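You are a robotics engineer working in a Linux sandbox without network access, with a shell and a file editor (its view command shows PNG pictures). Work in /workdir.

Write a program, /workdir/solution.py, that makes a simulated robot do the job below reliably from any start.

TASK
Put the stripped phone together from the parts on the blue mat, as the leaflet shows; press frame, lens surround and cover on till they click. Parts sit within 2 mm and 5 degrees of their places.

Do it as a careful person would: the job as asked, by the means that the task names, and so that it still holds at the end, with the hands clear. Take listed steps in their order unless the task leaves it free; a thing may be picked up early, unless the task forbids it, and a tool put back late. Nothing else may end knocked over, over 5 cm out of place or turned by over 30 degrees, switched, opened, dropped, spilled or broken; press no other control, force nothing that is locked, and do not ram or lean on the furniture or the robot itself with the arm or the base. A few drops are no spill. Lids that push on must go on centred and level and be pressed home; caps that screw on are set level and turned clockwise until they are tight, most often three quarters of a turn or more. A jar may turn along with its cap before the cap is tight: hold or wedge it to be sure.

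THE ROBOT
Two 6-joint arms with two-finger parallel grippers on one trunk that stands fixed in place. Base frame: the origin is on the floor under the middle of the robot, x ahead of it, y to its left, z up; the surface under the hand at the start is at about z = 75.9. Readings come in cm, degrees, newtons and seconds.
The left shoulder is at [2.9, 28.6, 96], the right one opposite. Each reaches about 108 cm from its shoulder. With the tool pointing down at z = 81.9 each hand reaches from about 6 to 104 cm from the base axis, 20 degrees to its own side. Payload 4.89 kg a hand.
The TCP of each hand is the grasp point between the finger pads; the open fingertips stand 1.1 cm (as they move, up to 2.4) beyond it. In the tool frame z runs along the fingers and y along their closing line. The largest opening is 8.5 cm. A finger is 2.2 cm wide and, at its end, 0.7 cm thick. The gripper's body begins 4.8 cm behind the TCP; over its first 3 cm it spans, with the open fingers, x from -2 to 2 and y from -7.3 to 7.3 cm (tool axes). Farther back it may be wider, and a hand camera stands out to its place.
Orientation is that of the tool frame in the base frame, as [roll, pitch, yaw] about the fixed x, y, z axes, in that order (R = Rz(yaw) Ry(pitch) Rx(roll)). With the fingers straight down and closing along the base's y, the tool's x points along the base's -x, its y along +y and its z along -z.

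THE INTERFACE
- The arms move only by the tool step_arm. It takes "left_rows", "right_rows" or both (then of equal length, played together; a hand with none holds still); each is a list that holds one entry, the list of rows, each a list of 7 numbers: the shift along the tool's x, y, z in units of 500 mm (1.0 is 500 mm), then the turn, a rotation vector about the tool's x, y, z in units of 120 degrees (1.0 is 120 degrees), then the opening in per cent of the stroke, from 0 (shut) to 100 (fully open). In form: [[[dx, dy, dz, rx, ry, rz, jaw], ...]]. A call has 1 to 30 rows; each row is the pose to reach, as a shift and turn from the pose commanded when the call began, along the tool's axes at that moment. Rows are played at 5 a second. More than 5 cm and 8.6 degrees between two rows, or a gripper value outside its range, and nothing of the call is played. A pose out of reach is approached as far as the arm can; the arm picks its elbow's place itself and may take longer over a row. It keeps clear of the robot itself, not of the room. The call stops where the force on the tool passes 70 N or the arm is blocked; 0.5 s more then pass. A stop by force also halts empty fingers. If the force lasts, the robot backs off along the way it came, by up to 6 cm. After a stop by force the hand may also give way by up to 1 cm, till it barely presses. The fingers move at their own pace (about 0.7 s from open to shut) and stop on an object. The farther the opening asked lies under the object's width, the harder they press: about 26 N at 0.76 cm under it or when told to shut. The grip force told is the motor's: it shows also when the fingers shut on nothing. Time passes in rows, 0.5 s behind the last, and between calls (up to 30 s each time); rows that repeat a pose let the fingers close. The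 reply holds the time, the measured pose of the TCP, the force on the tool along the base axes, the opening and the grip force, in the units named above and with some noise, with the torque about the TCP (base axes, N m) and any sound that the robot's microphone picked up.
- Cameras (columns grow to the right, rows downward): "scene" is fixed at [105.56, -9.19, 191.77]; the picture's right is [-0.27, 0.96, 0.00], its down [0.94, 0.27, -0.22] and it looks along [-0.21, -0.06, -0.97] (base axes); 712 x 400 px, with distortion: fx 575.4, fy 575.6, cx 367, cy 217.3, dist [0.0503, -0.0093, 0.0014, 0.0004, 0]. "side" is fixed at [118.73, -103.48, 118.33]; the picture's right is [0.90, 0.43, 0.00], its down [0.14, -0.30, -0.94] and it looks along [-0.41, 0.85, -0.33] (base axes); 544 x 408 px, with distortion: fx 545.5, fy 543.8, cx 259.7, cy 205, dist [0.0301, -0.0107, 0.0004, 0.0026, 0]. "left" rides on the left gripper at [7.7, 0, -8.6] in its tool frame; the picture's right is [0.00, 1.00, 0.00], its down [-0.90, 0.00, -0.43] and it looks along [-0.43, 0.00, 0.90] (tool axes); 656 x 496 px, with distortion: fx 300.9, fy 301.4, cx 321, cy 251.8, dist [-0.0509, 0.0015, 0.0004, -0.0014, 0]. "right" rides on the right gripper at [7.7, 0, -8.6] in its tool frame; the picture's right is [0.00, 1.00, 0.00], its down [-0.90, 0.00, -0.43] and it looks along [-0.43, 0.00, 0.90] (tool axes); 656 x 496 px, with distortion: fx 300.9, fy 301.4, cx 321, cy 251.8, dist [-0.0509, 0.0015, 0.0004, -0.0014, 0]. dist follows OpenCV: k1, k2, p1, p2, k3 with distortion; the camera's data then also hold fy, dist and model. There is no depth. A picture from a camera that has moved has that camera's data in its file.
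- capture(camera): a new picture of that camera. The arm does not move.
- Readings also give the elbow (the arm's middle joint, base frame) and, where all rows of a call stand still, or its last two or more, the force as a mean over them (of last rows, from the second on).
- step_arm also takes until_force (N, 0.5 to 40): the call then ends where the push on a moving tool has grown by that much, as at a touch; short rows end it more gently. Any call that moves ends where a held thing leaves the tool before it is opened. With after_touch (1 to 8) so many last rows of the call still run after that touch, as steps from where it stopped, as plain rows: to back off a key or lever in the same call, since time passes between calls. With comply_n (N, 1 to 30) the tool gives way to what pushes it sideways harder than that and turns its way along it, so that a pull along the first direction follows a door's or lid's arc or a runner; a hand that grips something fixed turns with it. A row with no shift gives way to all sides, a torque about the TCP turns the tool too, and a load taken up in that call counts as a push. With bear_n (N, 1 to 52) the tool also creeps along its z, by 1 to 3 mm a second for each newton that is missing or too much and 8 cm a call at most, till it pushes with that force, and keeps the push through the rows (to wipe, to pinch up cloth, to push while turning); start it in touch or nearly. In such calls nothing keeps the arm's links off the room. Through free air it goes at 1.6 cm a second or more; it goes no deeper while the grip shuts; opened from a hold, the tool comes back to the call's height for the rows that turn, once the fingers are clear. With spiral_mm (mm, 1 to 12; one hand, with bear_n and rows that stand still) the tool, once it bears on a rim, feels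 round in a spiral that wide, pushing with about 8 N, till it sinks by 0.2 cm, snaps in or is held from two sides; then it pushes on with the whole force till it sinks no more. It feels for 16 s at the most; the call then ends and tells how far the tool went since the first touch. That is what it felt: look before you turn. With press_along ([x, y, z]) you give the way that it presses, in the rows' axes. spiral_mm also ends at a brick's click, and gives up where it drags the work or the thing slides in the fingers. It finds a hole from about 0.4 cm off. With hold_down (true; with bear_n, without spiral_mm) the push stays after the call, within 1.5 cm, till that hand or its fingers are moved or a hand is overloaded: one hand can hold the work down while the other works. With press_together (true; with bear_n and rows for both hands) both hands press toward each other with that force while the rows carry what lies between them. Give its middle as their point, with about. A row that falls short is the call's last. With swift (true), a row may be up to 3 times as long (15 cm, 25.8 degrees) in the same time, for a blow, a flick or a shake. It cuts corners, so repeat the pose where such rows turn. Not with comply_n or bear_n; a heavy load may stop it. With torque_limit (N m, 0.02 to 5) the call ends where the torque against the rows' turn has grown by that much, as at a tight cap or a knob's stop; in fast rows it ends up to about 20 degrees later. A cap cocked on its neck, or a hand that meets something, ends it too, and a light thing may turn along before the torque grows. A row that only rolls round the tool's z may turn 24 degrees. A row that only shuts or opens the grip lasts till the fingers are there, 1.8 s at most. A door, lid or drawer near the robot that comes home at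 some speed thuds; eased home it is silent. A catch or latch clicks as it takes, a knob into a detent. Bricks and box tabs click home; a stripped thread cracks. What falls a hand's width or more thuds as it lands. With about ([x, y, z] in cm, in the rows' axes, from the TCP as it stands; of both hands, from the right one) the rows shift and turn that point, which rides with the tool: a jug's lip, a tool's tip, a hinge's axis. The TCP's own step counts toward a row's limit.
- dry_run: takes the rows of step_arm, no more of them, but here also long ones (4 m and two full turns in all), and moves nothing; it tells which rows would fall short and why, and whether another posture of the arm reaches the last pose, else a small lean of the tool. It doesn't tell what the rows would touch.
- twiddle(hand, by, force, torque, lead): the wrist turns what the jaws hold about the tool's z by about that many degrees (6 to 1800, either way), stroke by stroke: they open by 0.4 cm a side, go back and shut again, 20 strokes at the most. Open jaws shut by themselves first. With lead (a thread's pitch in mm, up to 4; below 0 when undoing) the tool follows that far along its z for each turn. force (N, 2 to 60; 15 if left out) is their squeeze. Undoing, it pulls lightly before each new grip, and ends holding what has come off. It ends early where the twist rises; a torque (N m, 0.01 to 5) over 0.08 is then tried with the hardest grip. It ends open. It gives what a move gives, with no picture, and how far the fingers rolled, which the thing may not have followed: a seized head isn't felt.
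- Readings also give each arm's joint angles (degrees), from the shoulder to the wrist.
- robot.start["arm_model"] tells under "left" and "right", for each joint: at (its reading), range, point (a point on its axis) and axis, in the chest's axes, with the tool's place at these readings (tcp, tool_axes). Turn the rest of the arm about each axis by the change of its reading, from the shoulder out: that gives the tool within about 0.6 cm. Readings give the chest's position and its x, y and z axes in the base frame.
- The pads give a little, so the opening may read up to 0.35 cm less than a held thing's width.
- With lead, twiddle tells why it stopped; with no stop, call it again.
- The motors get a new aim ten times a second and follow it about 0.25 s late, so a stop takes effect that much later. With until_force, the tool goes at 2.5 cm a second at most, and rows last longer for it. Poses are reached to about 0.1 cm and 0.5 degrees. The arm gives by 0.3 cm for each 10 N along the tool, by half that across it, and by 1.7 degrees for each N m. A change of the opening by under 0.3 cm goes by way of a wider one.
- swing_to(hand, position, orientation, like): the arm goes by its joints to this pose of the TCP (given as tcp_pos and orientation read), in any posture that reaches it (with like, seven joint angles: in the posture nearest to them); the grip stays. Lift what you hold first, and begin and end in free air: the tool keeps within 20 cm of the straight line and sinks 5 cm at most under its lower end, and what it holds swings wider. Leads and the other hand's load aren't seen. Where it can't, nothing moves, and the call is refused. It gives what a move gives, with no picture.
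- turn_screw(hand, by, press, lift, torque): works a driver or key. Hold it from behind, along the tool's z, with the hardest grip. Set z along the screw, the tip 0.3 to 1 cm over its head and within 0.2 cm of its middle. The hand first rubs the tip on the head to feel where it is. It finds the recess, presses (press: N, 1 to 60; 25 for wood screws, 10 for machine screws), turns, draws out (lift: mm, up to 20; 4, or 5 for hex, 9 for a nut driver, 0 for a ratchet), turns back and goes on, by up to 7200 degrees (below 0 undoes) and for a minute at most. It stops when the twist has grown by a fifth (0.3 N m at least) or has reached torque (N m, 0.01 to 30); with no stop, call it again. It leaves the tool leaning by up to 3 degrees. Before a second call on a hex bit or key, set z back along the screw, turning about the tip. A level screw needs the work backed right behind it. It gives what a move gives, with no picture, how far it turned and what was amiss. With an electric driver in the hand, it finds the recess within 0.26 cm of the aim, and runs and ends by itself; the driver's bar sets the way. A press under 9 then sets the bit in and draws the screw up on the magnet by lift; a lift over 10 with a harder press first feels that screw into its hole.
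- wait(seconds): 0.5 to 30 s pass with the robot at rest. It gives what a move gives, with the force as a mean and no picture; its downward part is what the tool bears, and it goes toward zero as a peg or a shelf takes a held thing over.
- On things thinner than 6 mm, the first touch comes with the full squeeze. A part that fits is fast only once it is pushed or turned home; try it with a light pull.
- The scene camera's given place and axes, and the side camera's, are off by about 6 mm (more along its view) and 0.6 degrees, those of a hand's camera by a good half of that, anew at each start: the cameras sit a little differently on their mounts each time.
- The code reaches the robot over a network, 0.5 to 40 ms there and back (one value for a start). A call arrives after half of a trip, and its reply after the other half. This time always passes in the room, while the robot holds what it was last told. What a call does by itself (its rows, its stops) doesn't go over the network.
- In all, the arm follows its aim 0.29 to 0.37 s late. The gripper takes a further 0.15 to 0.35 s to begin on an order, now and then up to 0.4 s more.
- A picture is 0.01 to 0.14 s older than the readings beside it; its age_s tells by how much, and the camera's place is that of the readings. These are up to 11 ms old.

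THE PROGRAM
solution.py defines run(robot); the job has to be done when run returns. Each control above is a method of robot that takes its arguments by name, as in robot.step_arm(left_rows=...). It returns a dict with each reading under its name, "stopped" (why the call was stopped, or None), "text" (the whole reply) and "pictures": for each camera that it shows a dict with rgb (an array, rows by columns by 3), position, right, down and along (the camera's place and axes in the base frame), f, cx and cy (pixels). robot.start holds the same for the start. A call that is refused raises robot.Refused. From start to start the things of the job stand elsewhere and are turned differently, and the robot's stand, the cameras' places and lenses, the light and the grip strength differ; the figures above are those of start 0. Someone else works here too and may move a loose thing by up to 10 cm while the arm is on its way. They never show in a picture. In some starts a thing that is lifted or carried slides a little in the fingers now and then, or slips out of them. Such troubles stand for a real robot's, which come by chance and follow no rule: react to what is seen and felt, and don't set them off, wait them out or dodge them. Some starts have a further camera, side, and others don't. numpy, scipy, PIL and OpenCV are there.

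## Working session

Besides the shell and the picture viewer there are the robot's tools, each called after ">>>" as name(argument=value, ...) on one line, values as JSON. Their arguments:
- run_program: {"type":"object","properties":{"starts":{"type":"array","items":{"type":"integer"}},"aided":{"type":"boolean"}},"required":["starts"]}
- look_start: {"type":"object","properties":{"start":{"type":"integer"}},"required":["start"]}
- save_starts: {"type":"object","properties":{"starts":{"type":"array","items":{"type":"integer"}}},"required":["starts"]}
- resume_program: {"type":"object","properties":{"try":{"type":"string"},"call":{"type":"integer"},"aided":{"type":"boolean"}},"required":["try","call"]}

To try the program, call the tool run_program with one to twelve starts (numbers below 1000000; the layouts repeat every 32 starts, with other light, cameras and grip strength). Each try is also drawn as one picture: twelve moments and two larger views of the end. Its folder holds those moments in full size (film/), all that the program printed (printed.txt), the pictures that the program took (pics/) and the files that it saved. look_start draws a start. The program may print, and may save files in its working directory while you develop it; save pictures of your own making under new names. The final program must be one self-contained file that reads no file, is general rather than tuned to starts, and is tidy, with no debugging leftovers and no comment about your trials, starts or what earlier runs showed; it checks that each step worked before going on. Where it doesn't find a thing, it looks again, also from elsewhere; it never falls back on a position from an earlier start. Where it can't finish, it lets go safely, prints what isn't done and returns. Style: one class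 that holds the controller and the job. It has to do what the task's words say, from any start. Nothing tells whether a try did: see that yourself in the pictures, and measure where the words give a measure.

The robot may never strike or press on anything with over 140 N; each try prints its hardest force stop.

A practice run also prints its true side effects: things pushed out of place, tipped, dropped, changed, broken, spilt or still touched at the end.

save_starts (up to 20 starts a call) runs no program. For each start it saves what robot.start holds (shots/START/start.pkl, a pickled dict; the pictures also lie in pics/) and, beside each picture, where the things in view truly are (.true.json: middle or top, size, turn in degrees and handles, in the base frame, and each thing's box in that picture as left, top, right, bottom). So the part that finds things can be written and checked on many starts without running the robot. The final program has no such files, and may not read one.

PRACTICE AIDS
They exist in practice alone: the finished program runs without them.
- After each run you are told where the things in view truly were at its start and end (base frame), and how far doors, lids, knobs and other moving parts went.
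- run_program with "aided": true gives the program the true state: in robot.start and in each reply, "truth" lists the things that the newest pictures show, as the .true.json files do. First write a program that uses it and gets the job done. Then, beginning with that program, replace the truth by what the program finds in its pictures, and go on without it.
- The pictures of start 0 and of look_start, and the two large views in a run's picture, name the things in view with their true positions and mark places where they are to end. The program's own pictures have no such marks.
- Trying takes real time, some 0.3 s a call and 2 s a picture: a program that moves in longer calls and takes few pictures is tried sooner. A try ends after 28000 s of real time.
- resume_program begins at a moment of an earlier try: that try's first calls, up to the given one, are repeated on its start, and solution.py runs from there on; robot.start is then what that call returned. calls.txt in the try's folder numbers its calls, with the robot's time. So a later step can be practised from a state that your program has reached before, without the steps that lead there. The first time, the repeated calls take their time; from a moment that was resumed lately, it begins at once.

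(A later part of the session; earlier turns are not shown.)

```bash
cd /workdir; ls -la . dev runs; cat dev/mk.py; cat dev/dbg.py
```

```text
.:
total 76
drwxr-xr-x  7 agent agent  4096 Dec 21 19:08 .
drwxr-xr-x 22 root  root   4096 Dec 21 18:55 ..
drwxr-xr-x  3 agent agent  4096 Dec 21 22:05 dev
drwxr-xr-x  2 agent agent  4096 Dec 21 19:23 pics
drwxr-xr-x 27 agent agent  4096 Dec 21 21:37 runs
drwxr-xr-x 34 agent agent  4096 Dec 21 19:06 shots
-rw-r--r--  1 agent agent 45311 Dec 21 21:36 solution.py
drwxr-xr-x  3 agent agent  4096 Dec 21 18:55 start0

dev:
total 612
drwxr-xr-x 3 agent agent   4096 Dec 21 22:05 .
drwxr-xr-x 7 agent agent   4096 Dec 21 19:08 ..
drwxr-xr-x 2 agent agent   4096 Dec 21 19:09 __pycache__
-rw-r--r-- 1 agent agent   3629 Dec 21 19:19 ba.py
-rw-r--r-- 1 agent agent   2093 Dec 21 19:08 base.py
-rw-r--r-- 1 agent agent   1294 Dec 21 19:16 cam.py
-rw-r--r-- 1 agent agent    154 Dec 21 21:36 cfg.json
-rw-r--r-- 1 agent agent    176 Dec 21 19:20 corr5.npy
-rw-r--r-- 1 agent agent   5998 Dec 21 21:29 dbg.py
-rw-r--r-- 1 agent agent   1029 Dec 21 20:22 exp1.py
-rw-r--r-- 1 agent agent   1581 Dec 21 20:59 exp2.py
-rw-r--r-- 1 agent agent   1208 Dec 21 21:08 exp3.py
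-rw-r--r-- 1 agent agent   1199 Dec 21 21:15 exp4.py
-rw-r--r-- 1 agent agent   1287 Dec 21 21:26 exp5.py
-rw-r--r-- 1 agent agent   1081 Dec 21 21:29 exp6.py
-rw-r--r-- 1 agent agent   1373 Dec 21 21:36 exp7.py
-rw-r--r-- 1 agent agent  50194 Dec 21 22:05 job.py
-rw-r--r-- 1 agent agent  39313 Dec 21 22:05 job_v1.py
-rw-r--r-- 1 agent agent   1660 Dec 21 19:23 kin.py
-rw-r--r-- 1 agent agent 437464 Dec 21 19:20 matches.pkl
-rw-r--r-- 1 agent agent   3903 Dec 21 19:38 measure.py
-rw-r--r-- 1 agent agent    443 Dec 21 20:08 mk.py
-rw-r--r-- 1 agent agent    754 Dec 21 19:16 mont.py
-rw-r--r-- 1 agent agent   1025 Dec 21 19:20 show.py

runs:
total 108
drwxr-xr-x 27 agent agent 4096 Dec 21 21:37 .
drwxr-xr-x  7 agent agent 4096 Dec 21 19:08 ..
drwxr-xr-x  3 agent agent 4096 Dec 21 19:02 002_start1
drwxr-xr-x  4 agent agent 4096 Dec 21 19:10 004_start0
drwxr-xr-x  4 agent agent 4096 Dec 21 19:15 005_start5
drwxr-xr-x  4 agent agent 4096 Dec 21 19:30 006_start5
drwxr-xr-x  4 agent agent 4096 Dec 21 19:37 007_start5
drwxr-xr-x  4 agent agent 4096 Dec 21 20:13 008_start5
drwxr-xr-x  4 agent agent 4096 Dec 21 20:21 009_start5
drwxr-xr-x  4 agent agent 4096 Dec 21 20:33 010_start5
drwxr-xr-x  4 agent agent 4096 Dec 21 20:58 011_start5
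drwxr-xr-x  4 agent agent 4096 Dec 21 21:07 012_start5
drwxr-xr-x  4 agent agent 4096 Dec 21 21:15 013_start5
drwxr-xr-x  4 agent agent 4096 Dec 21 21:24 014_start5
drwxr-xr-x  4 agent agent 4096 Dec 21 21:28 015_start5
drwxr-xr-x  4 agent agent 4096 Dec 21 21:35 016_start12
drwxr-xr-x  4 agent agent 4096 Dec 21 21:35 016_start13
drwxr-xr-x  4 agent agent 4096 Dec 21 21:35 016_start19
drwxr-xr-x  4 agent agent 4096 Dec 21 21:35 016_start27
drwxr-xr-x  4 agent agent 4096 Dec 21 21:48 017_start0
drwxr-xr-x  4 agent agent 4096 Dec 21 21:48 017_start1
drwxr-xr-x  4 agent agent 4096 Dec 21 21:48 017_start12
drwxr-xr-x  4 agent agent 4096 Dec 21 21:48 017_start13
drwxr-xr-x  4 agent agent 4096 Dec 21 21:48 017_start19
drwxr-xr-x  4 agent agent 4096 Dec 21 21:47 017_start24
drwxr-xr-x  4 agent agent 4096 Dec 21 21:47 017_start27
drwxr-xr-x  4 agent agent 4096 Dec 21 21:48 017_start5
import sys,json
cfg=dict(wrap=['calibrate','survey','inspect','pick','set_down','measure','check_hold','put_in','press'],quiet=[''])
for a in sys.argv[1:]:
    if '=' in a:
        k,v=a.split('=',1); cfg[k]=int(v) if v.lstrip('-').isdigit() else v
json.dump(cfg,open('/workdir/dev/cfg.json','w'))
s=open('/workdir/dev/job.py').read()
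if 'final' not in sys.argv: s+=open('/workdir/dev/dbg.py').read()
open('/workdir/solution.py','w').write(s)


# ======== debug wrapper (development only)
import pickle, time, json, os, sys
np.set_printoptions(suppress=True, precision=3, linewidth=220)
CFG = json.load(open('/workdir/dev/cfg.json'))
LOG = []
def log(*a):
    LOG.append(' '.join(str(x) for x in a))
    with open('log.txt', 'a') as f: f.write(LOG[-1] + '\n')
class Proxy:
    def __init__(s, r): s.r = r; s.start = r.start; s.Refused = r.Refused; s.n = 0; s.last = None; s.truth = r.start.get('truth')
    def __getattr__(s, name):
        f = getattr(s.r, name)
        def call(**kw):
            out = f(**kw); s.n += 1
            if out.get('truth'): s.truth = out['truth']
            if name != 'capture':
                with open('steps.txt', 'a') as h:
                    h.write(f"{s.n} t={out.get('clock')} p={out.get('left_tcp_pos')} o={out.get('left_orientation')} F={out.get('left_mean force', out.get('left_force'))} M={out.get('left_moment')} w={out.get('left_grip_width')} g={out.get('left_finger_force')} aim={np.round(s.job.aim[:3,3]-s.job.bias,2)}\n")
                extra = [l for l in out['text'].split('\n') if not any(l.startswith(k) for k in ('left_', 'right_', 'clock', 'chest', 'left joints allow', 'right joints allow'))]
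                extra = ' | '.join(l for l in extra if l.strip())
                if out['stopped'] or extra not in CFG.get('quiet', []): log(f'  [{s.n}] TEXT', out['stopped'], extra[:400])
            return out
        return call
class Debug(PhoneRebuild):
    depth = 0
    def rel(s, pose):
        return None if pose is None else (s.offset(s.mat, pose) if s.mat is not None else s.offset(np.eye(4), pose))
    def say(s, *a): log(f'[{s.robot.n}]' + ' ' * s.depth, *a)
    def look(s):
        v = super().look(); s.k = s.robot.n
        pickle.dump(dict(view=(v.rgb.astype(np.uint8), *v[1:]), state=s.state()), open(f'v{s.k:04d}.pkl', 'wb'))
        if s.robot.truth and s.mat is not None:
            things = s.robot.truth['things'] if isinstance(s.robot.truth, dict) else s.robot.truth
            cur = {t['name']: (t['centre'], t.get('yaw'), t.get('tilt'), t.get('foot_top_z')) for t in things if 'size' in t}
            old = s.__dict__.setdefault('_truth', {})
            for k, t in cur.items():
                if k in old and old[k] != t: s.say('   TRUTH', k, t)
            old.update(cur)
        return v
    def state(s):
        return {k: v for k, v in s.__dict__.items() if k not in ('robot', 'reading', 'depth') and not k.startswith('_')} | {'pads': [(tuple(a), b) for a, b in s.pads]}
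    def fit(s, part, pose, views, spread, *a, **k):
        p, share = super().fit(part, pose, views, spread, *a, **k)
        s.say(f'fit {part.name} v{s.k} n={len(views)} share={share:.2f}', s.rel(p), 'moved', s.offset(pose, p), *(['fix', s.offset(np.eye(4), s.mount_fix)] if k.get('calibrate') else []))
        v = views[-1]; pts, _ = s.contour(part, p, v)
        if len(pts):
            px = s.project(v, s.apply(p, pts)); lo = np.maximum(px.min(0) - 25, 0).astype(int); hi = (px.max(0) + 25).astype(int)
            im = v.rgb[lo[1]:hi[1], lo[0]:hi[0], ::-1].astype(np.uint8); z = max(1, int(640 / max(im.shape)))
            im = cv2.resize(im, None, fx=z, fy=z, interpolation=cv2.INTER_CUBIC)
            for q in px: cv2.circle(im, tuple(np.rint(((q - lo + .5) * z - .5) * 16).astype(int).tolist()), 14, (0, 0, 255), -1, cv2.LINE_AA, 4)
            cv2.imwrite(f'f{s.k:04d}_{part.name.replace(" ", "_")}.jpg', im)
        return p, share
    def search(s, part, view, *a, **k):
        f = super().search(part, view, *a, **k)
        s.say(f'search {part.name}', *[f'{sc:.2f}@{s.rel(p)[[0,1,5]].round(1)}' for sc, p in f])
        return f
    def settle(s, goal, *a, **k):
        n = s.robot.n; r = super().settle(goal, *a, **k)
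        s.say(f'settle x{s.robot.n-n} err', s.tool()[:3, 3] - goal[:3, 3], s.offset(goal, s.tool())[3:], f'F={s.push():.1f}'); return r
    def feel(s, pose, force, *a, **k):
        n = s.robot.n; r = super().feel(pose, force, *a, **k)
        s.say(f'feel({force}) x{s.robot.n-n} tips={r-s.mat[2,3]:.3f} at', s.rel(s.tool())[:2], s.reading.get('left_mean force'), 'clicks', s.clicks); return r
    def grip(s, o, *a, **k):
        r = super().grip(o, *a, **k); s.say(f'grip {o:.2f} -> {s.width()} g={s.reading["left_finger_force"]} F={s.reading.get("left_mean force")} tips={s.tool()[2,3]-s.fingertip(s.width())-s.mat[2,3]:.3f}'); return r
    def install(s, part):
        pickle.dump(dict(state=s.state(), n=s.robot.n, start={k: v for k, v in s.robot.start.items() if k != 'pictures'}), open(f'state_{LEAFLET.index(part)}.pkl', 'wb'))
        s.say('=== INSTALL', part.name, 't', s.reading['clock'])
        if CFG.get('stop') == LEAFLET.index(part): return False
        return super().install(part)
def wrap(name):
    def method(s, *a, **k):
        s.depth += 1; r = getattr(super(Debug, s), name)(*a, **k); s.depth -= 1
        shown = s.offset(np.eye(4), r) if isinstance(r, np.ndarray) and r.shape == (4, 4) else r
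        s.say(name, getattr(a[0], 'name', '') if a else '', '->', shown); return r
    setattr(Debug, name, method)
for name in CFG['wrap']:
    if hasattr(PhoneRebuild, name): wrap(name)
def run(robot):
    t = time.time(); P = Proxy(robot)
    if CFG.get('resume'):
        d = pickle.load(open(CFG['resume'], 'rb')); P.start = d['start']; P.n = d['n']
        J = Debug(P); P.job = J; J.__dict__.update(d['state']); J.pads = [(Shape(*a), b) for a, b in J.pads]
        if 'left_tcp_pos' in robot.start: J.reading = robot.start
        else: J.go()
        if CFG.get('exp'):
            exec(open(CFG['exp']).read(), globals() | {'J': J})
        else:
            for part in J.loose():
                if not J.install(part): break
            J.finish()
    else:
        J = Debug(P); P.job = J
        if CFG.get('exp'): exec(open(CFG['exp']).read(), globals() | {'J': J})
        else: J.run()
    print('calls', P.n, 'clock', J.reading['clock'], 'clicks', J.clicks, f'real {time.time()-t:.0f}s')
```

```bash
cd /workdir; sed -n 1,330p dev/job.py
```

```text
"""Rebuilds the stripped phone on the blue mat with the left arm and its camera.

Lengths are in cm, angles in degrees, poses are 4 x 4 matrices in the base frame. In the frame of a
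part, x points to the top end of the phone, y to its left, and the origin is the middle of its underside.
"""
from collections import namedtuple
from functools import lru_cache

import cv2
import numpy as np
from scipy import fft
from scipy.spatial.transform import Rotation

# A rounded rectangle at height z on a part: a flat "mark", the rim of a "hole" or the outline of a "body".
Shape = namedtuple("Shape", "kind x y half_x half_y radius z colour", defaults=(None,))
# base: the part that carries it; seat: its place there; rim: how high above the seat its pocket begins;
# tips: how high above its underside the fingertips grip; turns: how many ways round it looks the same;
# presses: the spots (x, y, z) where it is pushed home; clicks: whether it snaps in.
Part = namedtuple("Part", "name shapes base seat rim tips turns presses clicks",
                  defaults=(None, None, 0.3, 0.0, 1, (), False))
View = namedtuple("View", "rgb gain lens camera tool opening")

BLUE, SHADE, BLACK, DARK = (52, 122, 192), (30, 80, 140), (35, 36, 42), (62, 65, 74)
GREY, SILVER, GOLD, CREAM = (140, 148, 158), (195, 203, 210), (205, 180, 105), (190, 198, 165)

CHASSIS = Part("chassis", (
    Shape("mark", 0, 0, 7.96, 3.56, 0.8, 0.3, GREY),
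    Shape("mark", -0.85, 0, 4.1, 2.8, 0.2, 0, DARK),
    Shape("mark", -0.85, -1.5, 3.52, 0.565, 0.15, 0, CREAM),
    Shape("mark", -0.85, 1.5, 3.52, 0.565, 0.15, 0, CREAM),
    Shape("mark", 5.7, -0.8, 1.3, 1.7, 0.2, 0, (200, 130, 70)),
    Shape("mark", 4.86, 2.0, 0.4, 0.4, 0.4, 0, BLACK),
    Shape("mark", 6.61, 2.0, 0.5, 0.5, 0.5, 0, BLACK),
    Shape("mark", -6.05, -2.69, 0.4, 0.4, 0.4, 0, DARK),
    Shape("mark", -6.5, 2.3, 0.8, 0.8, 0.2, 0, (85, 88, 98))))
BOARD = Part("logic board", (
    Shape("body", 0, 0, 2.0, 3.335, 0.6, 0.2, (35, 85, 130)),
    Shape("mark", 0, 2.0, 1.9, 1.01, 0.3, 0.22, BLACK),
    Shape("hole", -0.87, 2.0, 0.64, 0.64, 0.03, 0.22, SHADE),
    Shape("hole", 0.88, 2.0, 0.745, 0.745, 0.03, 0.22, SHADE),
    Shape("mark", 0.54, -2.05, 0.95, 0.845, 0.03, 0.29, SILVER),
    Shape("mark", 0.09, -0.15, 1.3, 0.845, 0.03, 0.29, SILVER),
    Shape("mark", -1.57, -1.9, 0.2, 0.69, 0.03, 0.29, CREAM)),
    CHASSIS, (5.745, 0, 0), presses=((0, -0.15, 0.29),))
SMALL_CAMERA = Part("small camera", (
    Shape("body", 0, 0, 0.595, 0.595, 0.1, 0.32, BLACK),),
    BOARD, (-0.87, 2.0, 0), turns=4, presses=((0, 0, 0.37),))
LARGE_CAMERA = Part("large camera", (
    Shape("body", 0, 0, 0.705, 0.705, 0.12, 0.34, (115, 125, 130)),
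    Shape("mark", 0, 0, 0.555, 0.555, 0.555, 0.365, BLACK)),
    BOARD, (0.88, 2.0, 0), turns=4, presses=((0, 0, 0.4),))
SOCKET = Part("socket board", (
    Shape("body", 0, 0, 1.145, 1.41, 0.15, 0.2, (45, 110, 70)),
    Shape("mark", -0.79, 0.4, 0.34, 0.41, 0.03, 0.355, SILVER),
    Shape("mark", 0.8, -0.1, 0.195, 0.9, 0.03, 0.33, SILVER),
    Shape("mark", -0.71, -0.8, 0.19, 0.19, 0.03, 0.32, GOLD)),
    CHASSIS, (-6.6, -0.375, 0), presses=((0, 0, 0.36),))
MOTOR = Part("vibration motor", (
    Shape("body", 0, 0, 0.62, 0.62, 0.2, 0.37, GOLD),),
    CHASSIS, (-6.05, -2.69, 0), turns=4, presses=((0, 0, 0.38),))
SPEAKER = Part("loudspeaker", (
    Shape("body", 0, 0, 1.145, 1.02, 0.1, 0.37, DARK),
    Shape("mark", 0.3, 0, 0.605, 0.75, 0.03, 0.39, SILVER)),
    CHASSIS, (-6.6, 2.32, 0), tips=0.03, presses=((0, 0, 0.39),))
BATTERY = Part("battery", (
    Shape("body", 0, 0, 4.28, 2.935, 0.2, 0.39, (48, 50, 58)),
    Shape("mark", 3.98, 0, 0.3, 2.92, 0.03, 0.395, (215, 185, 55))),
    CHASSIS, (-0.85, 0, 0), tips=-0.04, presses=((0, 0, 0.39),))
FRAME = Part("inner frame", (
    Shape("body", 0, 0, 8.2, 3.8, 1.0, 0.62, (55, 75, 115)),
    Shape("mark", 0, 0, 8.03, 3.63, 0.85, 0.625, (115, 155, 210)),
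    Shape("hole", -1.0, 0, 4.595, 3.63, 0.03, 0.625, SHADE),
    Shape("hole", 5.745, 2.0, 1.735, 1.085, 0.05, 0.625, SHADE),
    Shape("mark", 5.2, -1.0, 0.8, 1.3, 0.2, 0.635, DARK),
    Shape("mark", -7.0, -1.98, 0.355, 0.61, 0.05, 0.635, (185, 205, 230))),
    CHASSIS, (0, 0, -0.1), rim=0.4, tips=0.05, presses=((5.2, -0.5, 0.62), (-6.7, 0, 0.62)), clicks=True)
SURROUND = Part("lens surround", (
    Shape("body", 0, 0, 1.95, 1.3, 0.6, 0.38, (105, 115, 135)),
    Shape("mark", 0, 0, 1.75, 1.1, 0.45, 0.4, (25, 26, 30)),
    Shape("mark", 0.84, 0, 0.735, 0.735, 0.735, 0.435, (95, 125, 170)),
    Shape("mark", 0.84, 0, 0.5, 0.5, 0.5, 0.435, DARK),
    Shape("mark", -0.105, -0.645, 0.17, 0.17, 0.17, 0.4, SILVER)),
    FRAME, (5.745, 2.0, 0.52), rim=0.1, tips=0.06, presses=((0, 0, 0.42),), clicks=True)
COVER = Part("cover", (
    Shape("body", 0, 0, 8.12, 3.72, 1.0, 0.11, (40, 135, 125)),
    Shape("hole", 5.75, 2.0, 1.99, 1.335, 0.6, 0.11, SHADE)),
    FRAME, (0, 0, 0.62), rim=0.3, tips=-0.16, presses=((0, 0, 0.11), (5.5, -1.5, 0.11), (-6, 0, 0.11)), clicks=True)
LEAFLET = (BOARD, SMALL_CAMERA, LARGE_CAMERA, SOCKET, MOTOR, SPEAKER, BATTERY, FRAME, SURROUND, COVER)

# Heights against the floor of the chassis: the mat, and the pads on it that hold the parts.
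MAT_LEVEL, PAD_LEVEL = -1.62, -0.82
MAT_HALF = np.array([12.5, 30.0])
# The fixture with its stops and the empty chassis, as blocks; the bars that carry the frame.
FIXTURE = Shape("body", 0, 0, 9.3, 4.7, 0, -0.24)
HOUSING = (FIXTURE, *(Shape("body", x, y, half_x, half_y, 0, z) for x, y, half_x, half_y, z in (
    (6.1, 0, 0.7, 4.7, 0.16), (-6.1, 0, 0.7, 4.7, 0.16), (0, 0, 9.3, 1.8, -0.01), (0, 0, 8.2, 3.8, 0),
    (5.7, 0, 2.25, 3.56, 0.3), (-6.55, 0, 1.4, 3.56, 0.3), (0, 3.28, 7.9, 0.3, 0.3), (0, -3.28, 7.9, 0.3, 0.3))))
BARS = tuple(Shape("body", x, 0, 0.4, 4.4, 0, 0) for x in (-5.6, 5.6))
WORK_CENTRE, WORK_REACH = (72.0, 15.0, 78.1), (25, 30)

STROKE = 8.5
FINGER_HALF, FINGER_THICK, FINGER_GAP = 1.1, 0.75, 0.4
# The arm's stiffness in N per cm, and the force in N of a light touch.
STIFFNESS, TOUCH = 22.0, 2.5
DOWN = np.diag([-1.0, 1.0, -1.0, 1.0])
# How far a fit may take a pose: x, y, z, and the turns about them.
SLIDING = (1.0, 1.0, 1e-3, 1e-3, 1e-3, 10.0)
LEVEL = (1.0, 1.0, 1.0, 1e-3, 1e-3, 10.0)
FREE = (1.0, 1.0, 1.0, 10.0, 10.0, 10.0)


class PhoneRebuild:
    """The arm's controller, the vision and the job."""

    def __init__(self, robot):
        self.robot = robot
        self.reading = robot.start
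        self.bias = np.zeros(3)
        self.bias_samples = []
        self.aim = self.tool()
        self.opening = STROKE
        self.mount = self.shift(7.68, 0, -8.58) @ self.turn(y=-25.47) @ self.turn(z=90)
        self.mount_fix = np.eye(4)
        self.mat = None
        self.poses = {}
        self.pads = []
        self.done = []
        self.held = self.hold = None
        self.failed_grasps = []
        self.catches = 0

    # ---- geometry

    @staticmethod
    def shift(x=0.0, y=0.0, z=0.0):
        pose = np.eye(4)
        pose[:3, 3] = x, y, z
        return pose

    @staticmethod
    def turn(x=0.0, y=0.0, z=0.0):
        pose = np.eye(4)
        pose[:3, :3] = Rotation.from_rotvec([x, y, z], degrees=True).as_matrix()
        return pose

    @classmethod
    def motion(cls, step):
        return cls.shift(*step[:3]) @ cls.turn(*step[3:])

    @staticmethod
    def offset(pose, goal):
        """Shift and rotation vector from pose to goal, along the axes of pose."""
        change = np.linalg.inv(pose) @ goal
        return np.r_[change[:3, 3], Rotation.from_matrix(change[:3, :3]).as_rotvec(degrees=True)]

    @staticmethod
    def apply(pose, points):
        return np.asarray(points, float) @ pose[:3, :3].T + pose[:3, 3]

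    @staticmethod
    def yaw(pose):
        return np.degrees(np.arctan2(pose[1, 0] - pose[0, 1], pose[0, 0] + pose[1, 1]))

    @staticmethod
    def tilt(pose):
        return np.degrees(np.arccos(min(1.0, abs(pose[2, 2]))))

    @classmethod
    def levelled(cls, pose, z=None):
        return cls.shift(pose[0, 3], pose[1, 3], pose[2, 3] if z is None else z) @ cls.turn(z=cls.yaw(pose))

    @staticmethod
    def fingertip(opening):
        """How far the fingertips stand beyond the TCP."""
        return float(np.sqrt(5.5 ** 2 - (opening / 2 - 0.66) ** 2) - 3.075)

    # ---- the arm

    def tool(self):
        pose = self.shift(*(np.array(self.reading["left_tcp_pos"]) + self.bias))
        pose[:3, :3] = Rotation.from_euler("xyz", self.reading["left_orientation"], degrees=True).as_matrix()
        return pose

    def width(self):
        return self.reading["left_grip_width"]

    def push(self):
        """The upward force on the tool."""
        return self.reading.get("left_mean force", self.reading["left_force"])[2]

    def posture(self, pose):
        """For a pose of the tool: how much farther the arm could stretch, its heading, and its last joint."""
        model = self.robot.start["arm_model"]["left"]
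        points, axes = np.array(model["point"]), np.array(model["axis"])
        aside = abs((points[5] - points[0]) @ axes[1])
        links = sum(np.linalg.norm(np.cross(points[b] - points[a], axes[1])) for a, b in ((1, 3), (3, 4)))
        wrist_link = abs((points[6] - points[5]) @ axes[5])
        hand = abs((np.array(model["tcp"]) - points[5]) @ axes[6])
        wrist = self.apply(pose, (0, 0, -hand)) - points[0] - self.robot.start["chest position"]
        heading = np.arctan2(wrist[1], wrist[0]) + np.arcsin(min(1.0, aside / np.hypot(*wrist[:2])))
        ahead = np.array([np.cos(heading), np.sin(heading), 0.0])
        link = np.cross((ahead[1], -ahead[0], 0.0), pose[:3, 2])
        wrist -= wrist_link * link / np.linalg.norm(link)
        roll = np.arctan2(-link @ pose[:3, 1], -link @ pose[:3, 0])
        return links - np.hypot(wrist @ ahead, wrist[2]), np.degrees(heading), np.degrees(roll)

    def allowed(self, pose):
        """Whether the arm reaches a pose, with the camera clear of what stands beside the mat."""
        slack, _, roll = self.posture(pose)
        camera = self.apply(np.linalg.inv(self.mat) @ pose, self.mount[:3, 3])
        return slack > 0.8 and abs(roll) < 171 and abs(camera[1]) < MAT_HALF[1] + 1

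    def twist(self, pose):
        """The turn of the tool about its axis, counted within the range of the last joint, and its lean."""
        near = sum(self.posture(pose)[1:])
        twist = (self.yaw(pose @ DOWN) - near + 180) % 360 - 180 + near
        return twist, Rotation.from_matrix((pose @ DOWN @ self.turn(z=-twist))[:3, :3]).as_rotvec(degrees=True)

    def line(self, start, goal, step):
        (twist0, lean0), (twist1, lean1) = self.twist(start), self.twist(goal)
        travel = goal[:3, 3] - start[:3, 3]
        angle = abs(twist1 - twist0) + np.linalg.norm(lean1 - lean0)
        count = max(1, int(np.ceil(max(np.linalg.norm(travel) / step, angle / 7.5))))
        return [self.shift(*(start[:3, 3] + share * travel)) @ self.turn(*(lean0 + share * (lean1 - lean0)))
                @ self.turn(z=twist0 + share * (twist1 - twist0)) @ DOWN
                for share in np.arange(1, count + 1) / count]

    def go(self, *goals, opening=None, step=3.0, rest=1):
        """Moves through the goals in straight lines. Tells whether the arm got through unhindered."""
        if opening is not None:
            self.opening = float(np.clip(opening, 0, STROKE))
        path = [self.aim]
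        for goal in goals:
            path += self.line(path[-1], goal, step)
        path = path[1:] + [path[-1]] * rest
        for first in range(0, len(path), 30):
            chunk = path[first:first + 30]
            rows = [[*(self.offset(self.aim, pose) / (50, 50, 50, 120, 120, 120)).tolist(),
                     100 * self.opening / STROKE] for pose in chunk]
            self.reading = self.robot.step_arm(left_rows=[rows])
            self.aim = chunk[-1]
            if not self.attend():
                self.aim = self.tool()
                return False
        return True

    def attend(self):
        """Notes the sounds of a move and the loss of a held part. Tells whether all went as planned."""
        text = self.reading["text"]
        heard = " ".join(line for line in text.splitlines() if "heard" in line)
        self.catches += heard.count("snap") + heard.count("click") - heard.count("pop")
        if self.held and self.reading["left_finger_force"] < 2:
            self.poses[self.held.name] = self.resting(self.held, self.tool() @ self.hold)
            self.held = None
            return False
        return not self.reading["stopped"] and "out of reach" not in text

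    def grip(self, opening):
        return self.go(opening=opening, rest=3)

    def fingers(self, width, gap=0.0):
        """The corners of the fingertips, about the middle between them."""
        return np.array([(x, sign * (width / 2 + y), 0) for x in (-FINGER_HALF, 0, FINGER_HALF)
                         for y in (0.1, gap + FINGER_THICK) for sign in (-1, 1)])

    def travel(self, goal, opening=None):
        """Goes to the goal over all that stands on the mat. A part is carried slowly, and low lest it fall far."""
        step, room, floor = (2.0, 0.45, PAD_LEVEL + 0.3) if self.held else (3.0, 1.2, 0.5)
        points = self.fingers(self.width()) + (0, 0, self.fingertip(self.width() if self.held else 1.3))
        if self.held:
            points = np.vstack([points, self.apply(self.hold, self.footprint(self.held))])
        route, heights = [self.aim] + self.line(self.aim, goal, 0.9 * step), []
        for pose in route:
            lowest = self.apply(pose, points)
            ground = np.maximum(self.ground(lowest, self.held, 2.5), self.mat[2, 3] + floor)
            heights.append(pose[2, 3] + max(0.0, (ground + room - lowest[:, 2]).max()))
        heights = np.minimum(np.maximum.accumulate(heights), np.maximum.accumulate(heights[::-1])[::-1])
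        route = [self.shift(z=height - pose[2, 3]) @ pose for height, pose in zip(heights, route)]
        if opening is not None and heights[0] > self.aim[2, 3] + 0.1 and not self.go(route[0], rest=0):
            return False
        return self.go(*route, goal, opening=opening, step=step, rest=2)

    def settle(self, goal, across, along, tries=16):
        """The joints stick and slip, so the goal is approached anew till the reading is near enough."""
        trim = np.zeros(3)
        for attempt in range(tries):
            target = self.shift(*trim) @ goal
            if not self.go(*([self.shift(z=0.3) @ target] if attempt else []), target, step=0.4, rest=2):
                return False
            error = goal[:3, 3] - self.tool()[:3, 3]
            if self.push() > TOUCH / 2:
                error[2] = 0
            ease = 1 + max(0, attempt - 7) / 4
            if np.abs(error[:2]).max() < across * ease and abs(error[2]) < along * ease:
                break
            trim += 0.35 * error
        return True

    def feel(self, lowest, force):
        """Sinks in small steps till it meets about that force, at most to the lowest height. Tells if it met it."""
        while self.push() < 0.65 * force and self.aim[2, 3] > lowest + 0.01:
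            step = min(0.06 + (force - self.push()) / STIFFNESS, self.aim[2, 3] - lowest)
            if not self.go(self.shift(z=-step) @ self.aim, step=0.4, rest=3):
                break
        return self.push() >= 0.65 * force

    def tip_height(self):
        return self.tool()[2, 3] - self.fingertip(self.width())

    def ease_off(self):
        force = max(self.push(), 0.0)
        self.go(self.shift(z=force / STIFFNESS + 0.15) @ self.aim, step=0.05 + force / 100, rest=0)

    # ---- pictures

    def view_of(self, picture, on_hand):
        camera = self.shift(*picture["position"])
        left, _, right = np.linalg.svd(np.column_stack([picture[axis] for axis in ("right", "down", "along")]))
        camera[:3, :3] = left @ right
        lens = (picture["f"], picture.get("fy", picture["f"]), picture["cx"], picture["cy"],
                *picture.get("dist", np.zeros(5)))
        tool = camera @ np.linalg.inv(self.mount) if on_hand else None
        rgb = np.asarray(picture["rgb"], np.float32)
        return View(rgb, self.exposure(rgb), lens, camera, tool, self.width())

    def look(self):
        view = self.view_of(self.robot.capture(camera="left")["pictures"]["left"], True)
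        self.bias_samples.append(view.tool[:3, 3] - self.reading["left_tcp_pos"])
        bias = np.median(self.bias_samples[-7:], axis=0)
        self.aim = self.shift(*(bias - self.bias)) @ self.aim
```

```bash
cd /workdir; sed -n 330,660p dev/job.py
```

```text
        self.aim = self.shift(*(bias - self.bias)) @ self.aim
        self.bias = bias
        return view

    def eye(self, view):
        return view.camera if view.tool is None else view.camera @ self.mount_fix

    def project(self, view, points, eye=None):
        eye = self.eye(view) if eye is None else eye
        local = (points - eye[:3, 3]) @ eye[:3, :3]
        depth = np.maximum(local[..., 2], 1e-3)
        x, y = np.clip(local[..., 0] / depth, -2, 2), np.clip(local[..., 1] / depth, -2, 2)
        fx, fy, cx, cy, k1, k2, p1, p2, k3 = view.lens
        r2 = x * x + y * y
        gain = 1 + r2 * (k1 + r2 * (k2 + r2 * k3))
        return np.stack([fx * (x * gain + 2 * p1 * x * y + p2 * (r2 + 2 * x * x)) + cx,
                         fy * (y * gain + p1 * (r2 + 2 * y * y) + 2 * p2 * x * y) + cy], axis=-1)

    def visible(self, view, points):
        """Which points lie in the picture and not behind the gripper."""
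        pixels = self.project(view, points)
        seen = ((pixels > 4) & (pixels < np.array(view.rgb.shape[1::-1]) - 5)).all(axis=-1)
        if view.tool is None:
            return seen
        to_tool = np.linalg.inv(view.tool)
        eye = self.apply(to_tool, self.eye(view)[:3, 3])
        ray = self.apply(to_tool, points) - eye
        for plane in (FINGER_HALF, 0.0, -FINGER_HALF):
            share = (plane - eye[0]) / np.minimum(ray[..., 0], -1e-6)
            aside = np.abs(eye[1] + share * ray[..., 1]) - view.opening / 2
            height = self.fingertip(view.opening) - eye[2] - share * ray[..., 2]
            outside = FINGER_THICK + 0.1 + np.interp(height, (0.7, 0.9, 2.5, 3.5), (0, 0.8, 1.2, 6))
            finger = (height > -0.08) & (aside > -0.06) & (aside < outside)
            seen &= ~((share < 1.02) & (finger | (height > 4.4)))
        return seen

    # ---- finding parts

    @staticmethod
    @lru_cache
    def outline(part):
        """Points along the edges of a part: place, outward normal, and index of the shape."""
        spacing = np.clip(part.shapes[0].half_x / 14, 0.06, 0.2)
        rows = []
        for index, shape in enumerate(part.shapes):
            half = np.array([shape.half_x, shape.half_y])
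            if shape.radius >= half.max():
                normals = [(np.cos(angle), np.sin(angle)) for angle in np.arange(20) * np.pi / 10]
                spots = [half * normal for normal in normals]
            else:
                spots, normals = [], []
                for normal in np.array([(1, 0), (0, 1), (-1, 0), (0, -1)]):
                    side = np.abs(normal[::-1])
                    length = half @ side - max(shape.radius, 0.08)
                    for along in np.linspace(-length, length, max(2, int(2 * length / spacing))):
                        spots.append(half * normal + along * side)
                        normals.append(normal)
            rows += [(shape.x + x, shape.y + y, shape.z, *normal, 0, index) for (x, y), normal in zip(spots, normals)]
        rows = np.array(rows)
        return rows[:, :3], rows[:, 3:6], rows[:, 6].astype(int)

    def contour(self, part, pose, view):
        """The edge points of a part that this view shows: a body's near sides show their lower edge."""
        points, normals, index = self.outline(part)
        points = points.copy()
        sight = self.apply(np.linalg.inv(pose), self.eye(view)[:3, 3]) - points
        facing = (sight * normals).sum(axis=1) / np.abs(sight[:, 2])
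        kind = np.array([shape.kind for shape in part.shapes])[index]
        keep = ~((kind == "hole") & (facing < -0.15))
        if self.in_place(part, pose):
            keep &= ~((kind == "body") & (facing > 0.15))
        else:
            points[(kind == "body") & (facing > 0), 2] = 0
        for other in LEAFLET:
            if other.name in self.done and self.covers(other, part):
                place, body = self.seat_in(other, part), other.shapes[0]
                keep &= (np.abs(points[:, :2] - place[:2]) > (body.half_x + 0.1, body.half_y + 0.1)).any(axis=1)
        keep &= self.visible(view, self.apply(pose, points))
        return points[keep], normals[keep]

    @staticmethod
    def covers(other, part):
        return part in (other.base, other.base.base)

    @staticmethod
    def seat_in(other, part):
        return np.add(other.seat, 0 if other.base is part else other.base.seat)

    def edges(self, view, pose, points, normals, reach):
        """Searches the picture across each edge point. Gives pixel, direction and whether an edge is there."""
        pixels = self.project(view, self.apply(pose, points))
        along = self.project(view, self.apply(pose, points + 0.01 * np.cross((0, 0, 1), normals))) - pixels
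        along /= np.linalg.norm(along, axis=1, keepdims=True) + 1e-9
        across = along[:, ::-1] * (1, -1)
        steps = np.arange(-reach - 1, reach + 1.01, 0.25)
        grid = (pixels[:, None, None] + steps[:, None, None] * across[:, None, None]
                + np.array([-1.0, 0, 1])[:, None] * along[:, None, None]).astype(np.float32)
        samples = cv2.remap(view.rgb, grid.reshape(len(pixels), -1, 2), None, cv2.INTER_CUBIC)
        profile = samples.reshape(len(pixels), len(steps), 3, 3).mean(axis=2)
        slope = np.linalg.norm(profile[:, 6:] - profile[:, :-6], axis=2)
        before, here, after, steps = slope[:, :-2], slope[:, 1:-1], slope[:, 2:], steps[4:-4]
        worth = np.sqrt(here) * np.exp(-0.5 * (steps / reach) ** 2) * ((here >= before) & (here > after))
        pick = np.arange(len(pixels)), worth.argmax(axis=1)
        bend = np.minimum(before[pick] - 2 * here[pick] + after[pick], -1e-6)
        distance = steps[pick[1]] + 0.125 * (before[pick] - after[pick]) / bend
        found = (worth[pick] > 0) & (here[pick] > 7)
        return pixels + np.where(found, distance, 0)[:, None] * across, across, found

    def misfit(self, sightings, pose, mount_fix):
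        return np.concatenate([
            ((self.project(view, self.apply(pose, points), view.camera if view.tool is None else view.camera @ mount_fix)
              - pixels) * across).sum(axis=1) for view, points, pixels, across in sightings])

    def fit(self, part, pose, views, spread, reaches=(4, 2.5, 1.5, 1.5), calibrate=False):
        """Fits a part's pose (and the camera's mount) to the edges. Gives it and the share of edges met."""
        prior = np.r_[spread, (0.5, 0.5, 0.5, 0.5, 0.5, 0.5) if calibrate else ()]
        state, start, start_fix, share = np.zeros(len(prior)), pose, self.mount_fix, 0.0

        def unpack(values):
            return start @ self.motion(values[:6]), start_fix @ self.motion(values[6:]) if calibrate else start_fix

        for reach in reaches:
            sightings, total = [], 0
            for view in views:
                points, normals = self.contour(part, pose, view)
                if len(points):
                    pixels, across, found = self.edges(view, pose, points, normals, reach)
                    sightings.append((view, points[found], pixels[found], across[found]))
                    total += len(points)
            if sum(len(sighting[1]) for sighting in sightings) < 10:
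                return pose, 0.0
            for _ in range(4):
                error = self.misfit(sightings, *unpack(state))
                slopes = np.column_stack([(self.misfit(sightings, *unpack(state + 1e-3 * unit)) - error) / 1e-3
                                          for unit in np.eye(len(state))])
                weight = 1 / (1 + (error / (0.25 * reach)) ** 2) ** 2
                state -= np.linalg.solve((slopes.T * weight) @ slopes + np.diag(prior ** -2.0),
                                         (slopes.T * weight) @ error + state / prior ** 2)
            pose, self.mount_fix = unpack(state)
            share = (np.abs(self.misfit(sightings, pose, self.mount_fix)) < 0.7).sum() / total
        return pose, share

    @classmethod
    def paint(cls, part, spots, blur):
        """The colours of a part at spots of its top, and how much of each spot belongs to it."""
        colours, mask = 0, cls.outside(part.shapes[0], spots) < -blur
        for shape in part.shapes:
            cover = np.clip(0.5 - cls.outside(shape, spots) / blur, 0, 1)
            colours += cover * (np.multiply.outer(shape.colour, np.ones_like(cover)) - colours)
            if shape.kind == "hole":
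                mask = mask * (1 - cover)
        return colours, mask

    @classmethod
    @lru_cache(400)
    def drawing(cls, part, yaw, scale, size):
        """A part from above, in layers: the doubled directions of its edges, its colours and its mask."""
        spin = cls.turn(z=yaw)
        spots = (np.moveaxis(np.mgrid[-size:size + 1, -size:size + 1], 0, -1) * scale) @ spin[:2, :2]
        colours, mask = cls.paint(part, spots, scale)
        mask = mask / mask.sum()
        points, normals, _ = cls.outline(part)
        cells = np.rint(cls.apply(spin, points)[:, :2] / scale).astype(int) + size
        doubled = 2 * (np.arctan2(normals[:, 1], normals[:, 0]) + np.radians(yaw))
        edges = np.zeros(mask.shape, complex)
        np.add.at(edges, tuple(cells.T), np.exp(1j * doubled) / len(points))
        return np.float32([edges.real, edges.imag, *(colours * mask), mask, (colours ** 2).sum(axis=0) * mask])

    @staticmethod
    def outside(shape, spots):
        """How far spots lie outside a shape, seen from above."""
        x = np.abs(spots[..., 0] - shape.x) - shape.half_x + shape.radius
        y = np.abs(spots[..., 1] - shape.y) - shape.half_y + shape.radius
        return np.hypot(np.maximum(x, 0), np.maximum(y, 0)) + np.minimum(np.maximum(x, y), 0) - shape.radius

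    def search(self, part, view, plane, reach, swing=180):
        """Looks for a part that lies on a plane, near its origin. Gives the best (score, pose) pairs."""
        body = part.shapes[0]
        radius = np.hypot(body.half_x, body.half_y)
        pixel = np.linalg.norm((self.eye(view) - plane)[:3, 3]) / view.lens[0]
        scale = round(max(np.clip(radius / 20, 0.07, 0.28), pixel), 2)
        size = int(radius / scale) + 2
        half = np.ceil(np.broadcast_to(reach, 2) / scale).astype(int) + size
        cells = np.moveaxis(np.mgrid[-half[0]:half[0] + 1, -half[1]:half[1] + 1], 0, -1) * scale
        surface = self.apply(plane, np.dstack([cells, np.full(cells.shape[:2], body.z)]))
        image = cv2.remap(cv2.GaussianBlur(view.rgb, (0, 0), 0.4 * scale / pixel),
                          self.project(view, surface).astype(np.float32), None, cv2.INTER_LINEAR) * view.gain
        seen = np.float32(self.visible(view, surface))
        dx, dy = (cv2.Sobel(image, cv2.CV_32F, *order) / 8 for order in ((0, 1), (1, 0)))
        xx, yy, xy = ((a * b).sum(axis=2) for a, b in ((dx, dx), (dy, dy), (dx, dy)))
        layers = np.array([(xx - yy) / (xx + yy + 150), 2 * xy / (xx + yy + 150), *np.moveaxis(-2 * image, 2, 0),
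                           (image ** 2).sum(axis=2), np.ones_like(seen)]) * seen
        padded = [fft.next_fast_len(length, True) for length in seen.shape]
        spectra = fft.rfft2(layers, padded)
        cells = cells[size:-size, size:-size]
        best, best_yaw = np.full(cells.shape[:2], -1.0), np.zeros(cells.shape[:2])
        pitch = int(np.clip(np.degrees(2 * scale / radius), 4, 10))
        count = int(min(swing, 180 / part.turns) / pitch + 0.5)
        for yaw in range(-count * pitch, count * pitch + 1, pitch):
            kernels = fft.rfft2(self.drawing(part, yaw, scale, size), padded).conj()
            terms = spectra * kernels
            sums = fft.irfft2([terms[:2].sum(axis=0), terms[2:].sum(axis=0), spectra[6] * kernels[5]], padded)
            lines, difference, shown = sums[:, :best.shape[0], :best.shape[1]]
            score = lines / np.maximum(shown, 0.7) * self.kinship(difference / np.maximum(shown, 0.05))
            score[shown < 0.4] = -1
            best_yaw[score > best] = yaw
            best = np.maximum(best, score)
        found = []
        for _ in range(3):
            cell = np.unravel_index(best.argmax(), best.shape)
            if best[cell] > 0.12:
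                found.append((float(best[cell]), plane @ self.shift(*cells[cell]) @ self.turn(z=best_yaw[cell])))
            best[np.linalg.norm(cells - cells[cell], axis=2) < body.half_y] = -1
        return found

    @staticmethod
    def kinship(difference):
        """From a mean squared difference of colours to a figure between 0 and 1."""
        return 1 / (1 + np.maximum(difference, 0) / 110 ** 2)

    def likeness(self, part, pose, views):
        """How well the colours seen at a pose match those of a part."""
        body = part.shapes[0]
        spots = self.footprint(part, 13) * 0.9 + (0, 0, body.z)
        colours, mask = self.paint(part, spots, 0.05)
        points, differences = self.apply(pose, spots), []
        for view in views:
            seen = self.visible(view, points) & (mask > 0.5)
            samples = cv2.remap(view.rgb, self.project(view, points)[None].astype(np.float32), None, cv2.INTER_LINEAR)
            differences += list(((samples[0] * view.gain - colours.T) ** 2).sum(axis=1)[seen])
        return float(self.kinship(np.mean(differences))) if differences else 0.0

    @staticmethod
    def exposure(rgb):
        """The gain that gives the mat its usual brightness."""
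        red, green, blue = rgb[::4, ::4].reshape(-1, 3).T
        mat = (blue > 1.25 * green) & (green > 1.5 * red) & (blue > 70)
        if mat.sum() < 100:
            return 1.0
        return float(np.clip((BLUE[1] + BLUE[2]) / np.percentile((green + blue)[mat], 60), 0.6, 1.8))

    # ---- what stands on the mat

    def loose(self):
        return [part for part in LEAFLET if part.name not in self.done]

    def seat(self, part):
        return self.poses[part.base.name] @ self.shift(*part.seat)

    def in_place(self, part, pose):
        if part.base is None or part.base.name not in self.poses:
            return False
        error = self.offset(self.seat(part), pose)
        return np.hypot(*error[:2]) < 0.18 and abs(error[2]) < 0.15 and np.linalg.norm(error[3:]) < 4.5

    def upright(self, part, pose):
        """Of the ways round in which a part looks the same, the one nearest to the phone's."""
        pitch = 360 / part.turns
        return pose @ self.turn(z=pitch * np.round(self.yaw(np.linalg.inv(pose) @ self.mat) / pitch))

    @staticmethod
    def footprint(part, count=5):
        body, shares = part.shapes[0], np.linspace(-1, 1, count)
        return np.array([(x * body.half_x, y * body.half_y, 0) for x in shares for y in shares])

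    @staticmethod
    def thickness(part):
        return max(shape.z for shape in part.shapes)

    def ground(self, points, but, margin=0.0):
        """The height of the highest thing within a margin of each point, leaving one part out."""
        blocks = [(shape, self.mat) for shape in HOUSING] + self.pads
        blocks += [(part.shapes[0]._replace(z=self.thickness(part)), self.poses[part.name])
                   for part in LEAFLET if part is not but and part.name in self.poses]
        heights = np.full(np.shape(points)[:-1], self.mat[2, 3] + MAT_LEVEL)
        for shape, pose in blocks:
            local = self.apply(np.linalg.inv(pose), points)
            local[..., 2] = shape.z
            top = np.where(self.outside(shape, local) < margin, self.apply(pose, local)[..., 2], -np.inf)
            heights = np.maximum(heights, top)
        return heights

    def resting(self, part, pose):
        """Roughly where a part comes to lie if it is let go at a pose."""
        return self.levelled(pose, float(self.ground(self.apply(pose, self.footprint(part) * 0.7), part).mean()))

    def on_phone(self, pose):
        return self.outside(FIXTURE, self.offset(self.mat, pose)) < 0

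    # ---- setting up

    def find_chassis(self):
        home = self.aim
        for x, y in ((0, 0), (0, 15), (-10, -10), (10, 0)):
            self.go(self.shift(x, y) @ home, step=4)
            scene = self.view_of(self.robot.capture(camera="scene")["pictures"]["scene"], False)
            for view in (self.look(), scene):
                found = self.search(CHASSIS, view, self.shift(*WORK_CENTRE), WORK_REACH)
                if found and found[0][0] > 0.33 and self.calibrate(found[0][1]):
                    return True
        return False

    def calibrate(self, pose):
        """Learns how the camera sits on the hand, from views round the chassis and a touch of its floor."""
        self.mat, views = pose, []
        self.travel(pose @ self.shift(0, 0, 14) @ DOWN)
        found = self.search(CHASSIS, self.look(), pose, 5)
        if not found or found[0][0] < 0.33:
            return False
        pose = found[0][1]
        for x, y, z, yaw in ((1, 0, 12, 0), (1, 2, 7, 40), (1, 3, 4.5, 90), (5, 0, 4.5, 0), (0, -3, 4.5, -90),
                             (-1, 0, 4, 0)):
            self.go(pose @ self.shift(x, y, z) @ self.turn(z=yaw) @ DOWN)
            views.append(self.look())
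            pose, share = self.fit(CHASSIS, pose, views, LEVEL, (8, 5, 3, 1.5), calibrate=len(views) > 1)
            if share < 0.5:
                return False
        floor = pose @ self.shift(CHASSIS.shapes[1].x, 0, self.fingertip(0)) @ DOWN
        self.go(self.shift(z=1.2) @ floor, opening=0, rest=4)
        self.go(self.shift(z=0.4) @ floor, step=0.4, rest=3)
        if not self.feel(floor[2, 3] - 1.5, 4):
            return False
        rise = self.tip_height() - pose[2, 3]
        self.mount_fix = self.shift(*(rise * views[0].camera[2, :3])) @ self.mount_fix
        self.poses[CHASSIS.name] = self.mat = self.shift(z=rise) @ pose
        return True

    def survey(self):
        """Finds the loose parts in views of the whole mat, the large ones first."""
        stations = []
        for y in (17, 0, -17):
```

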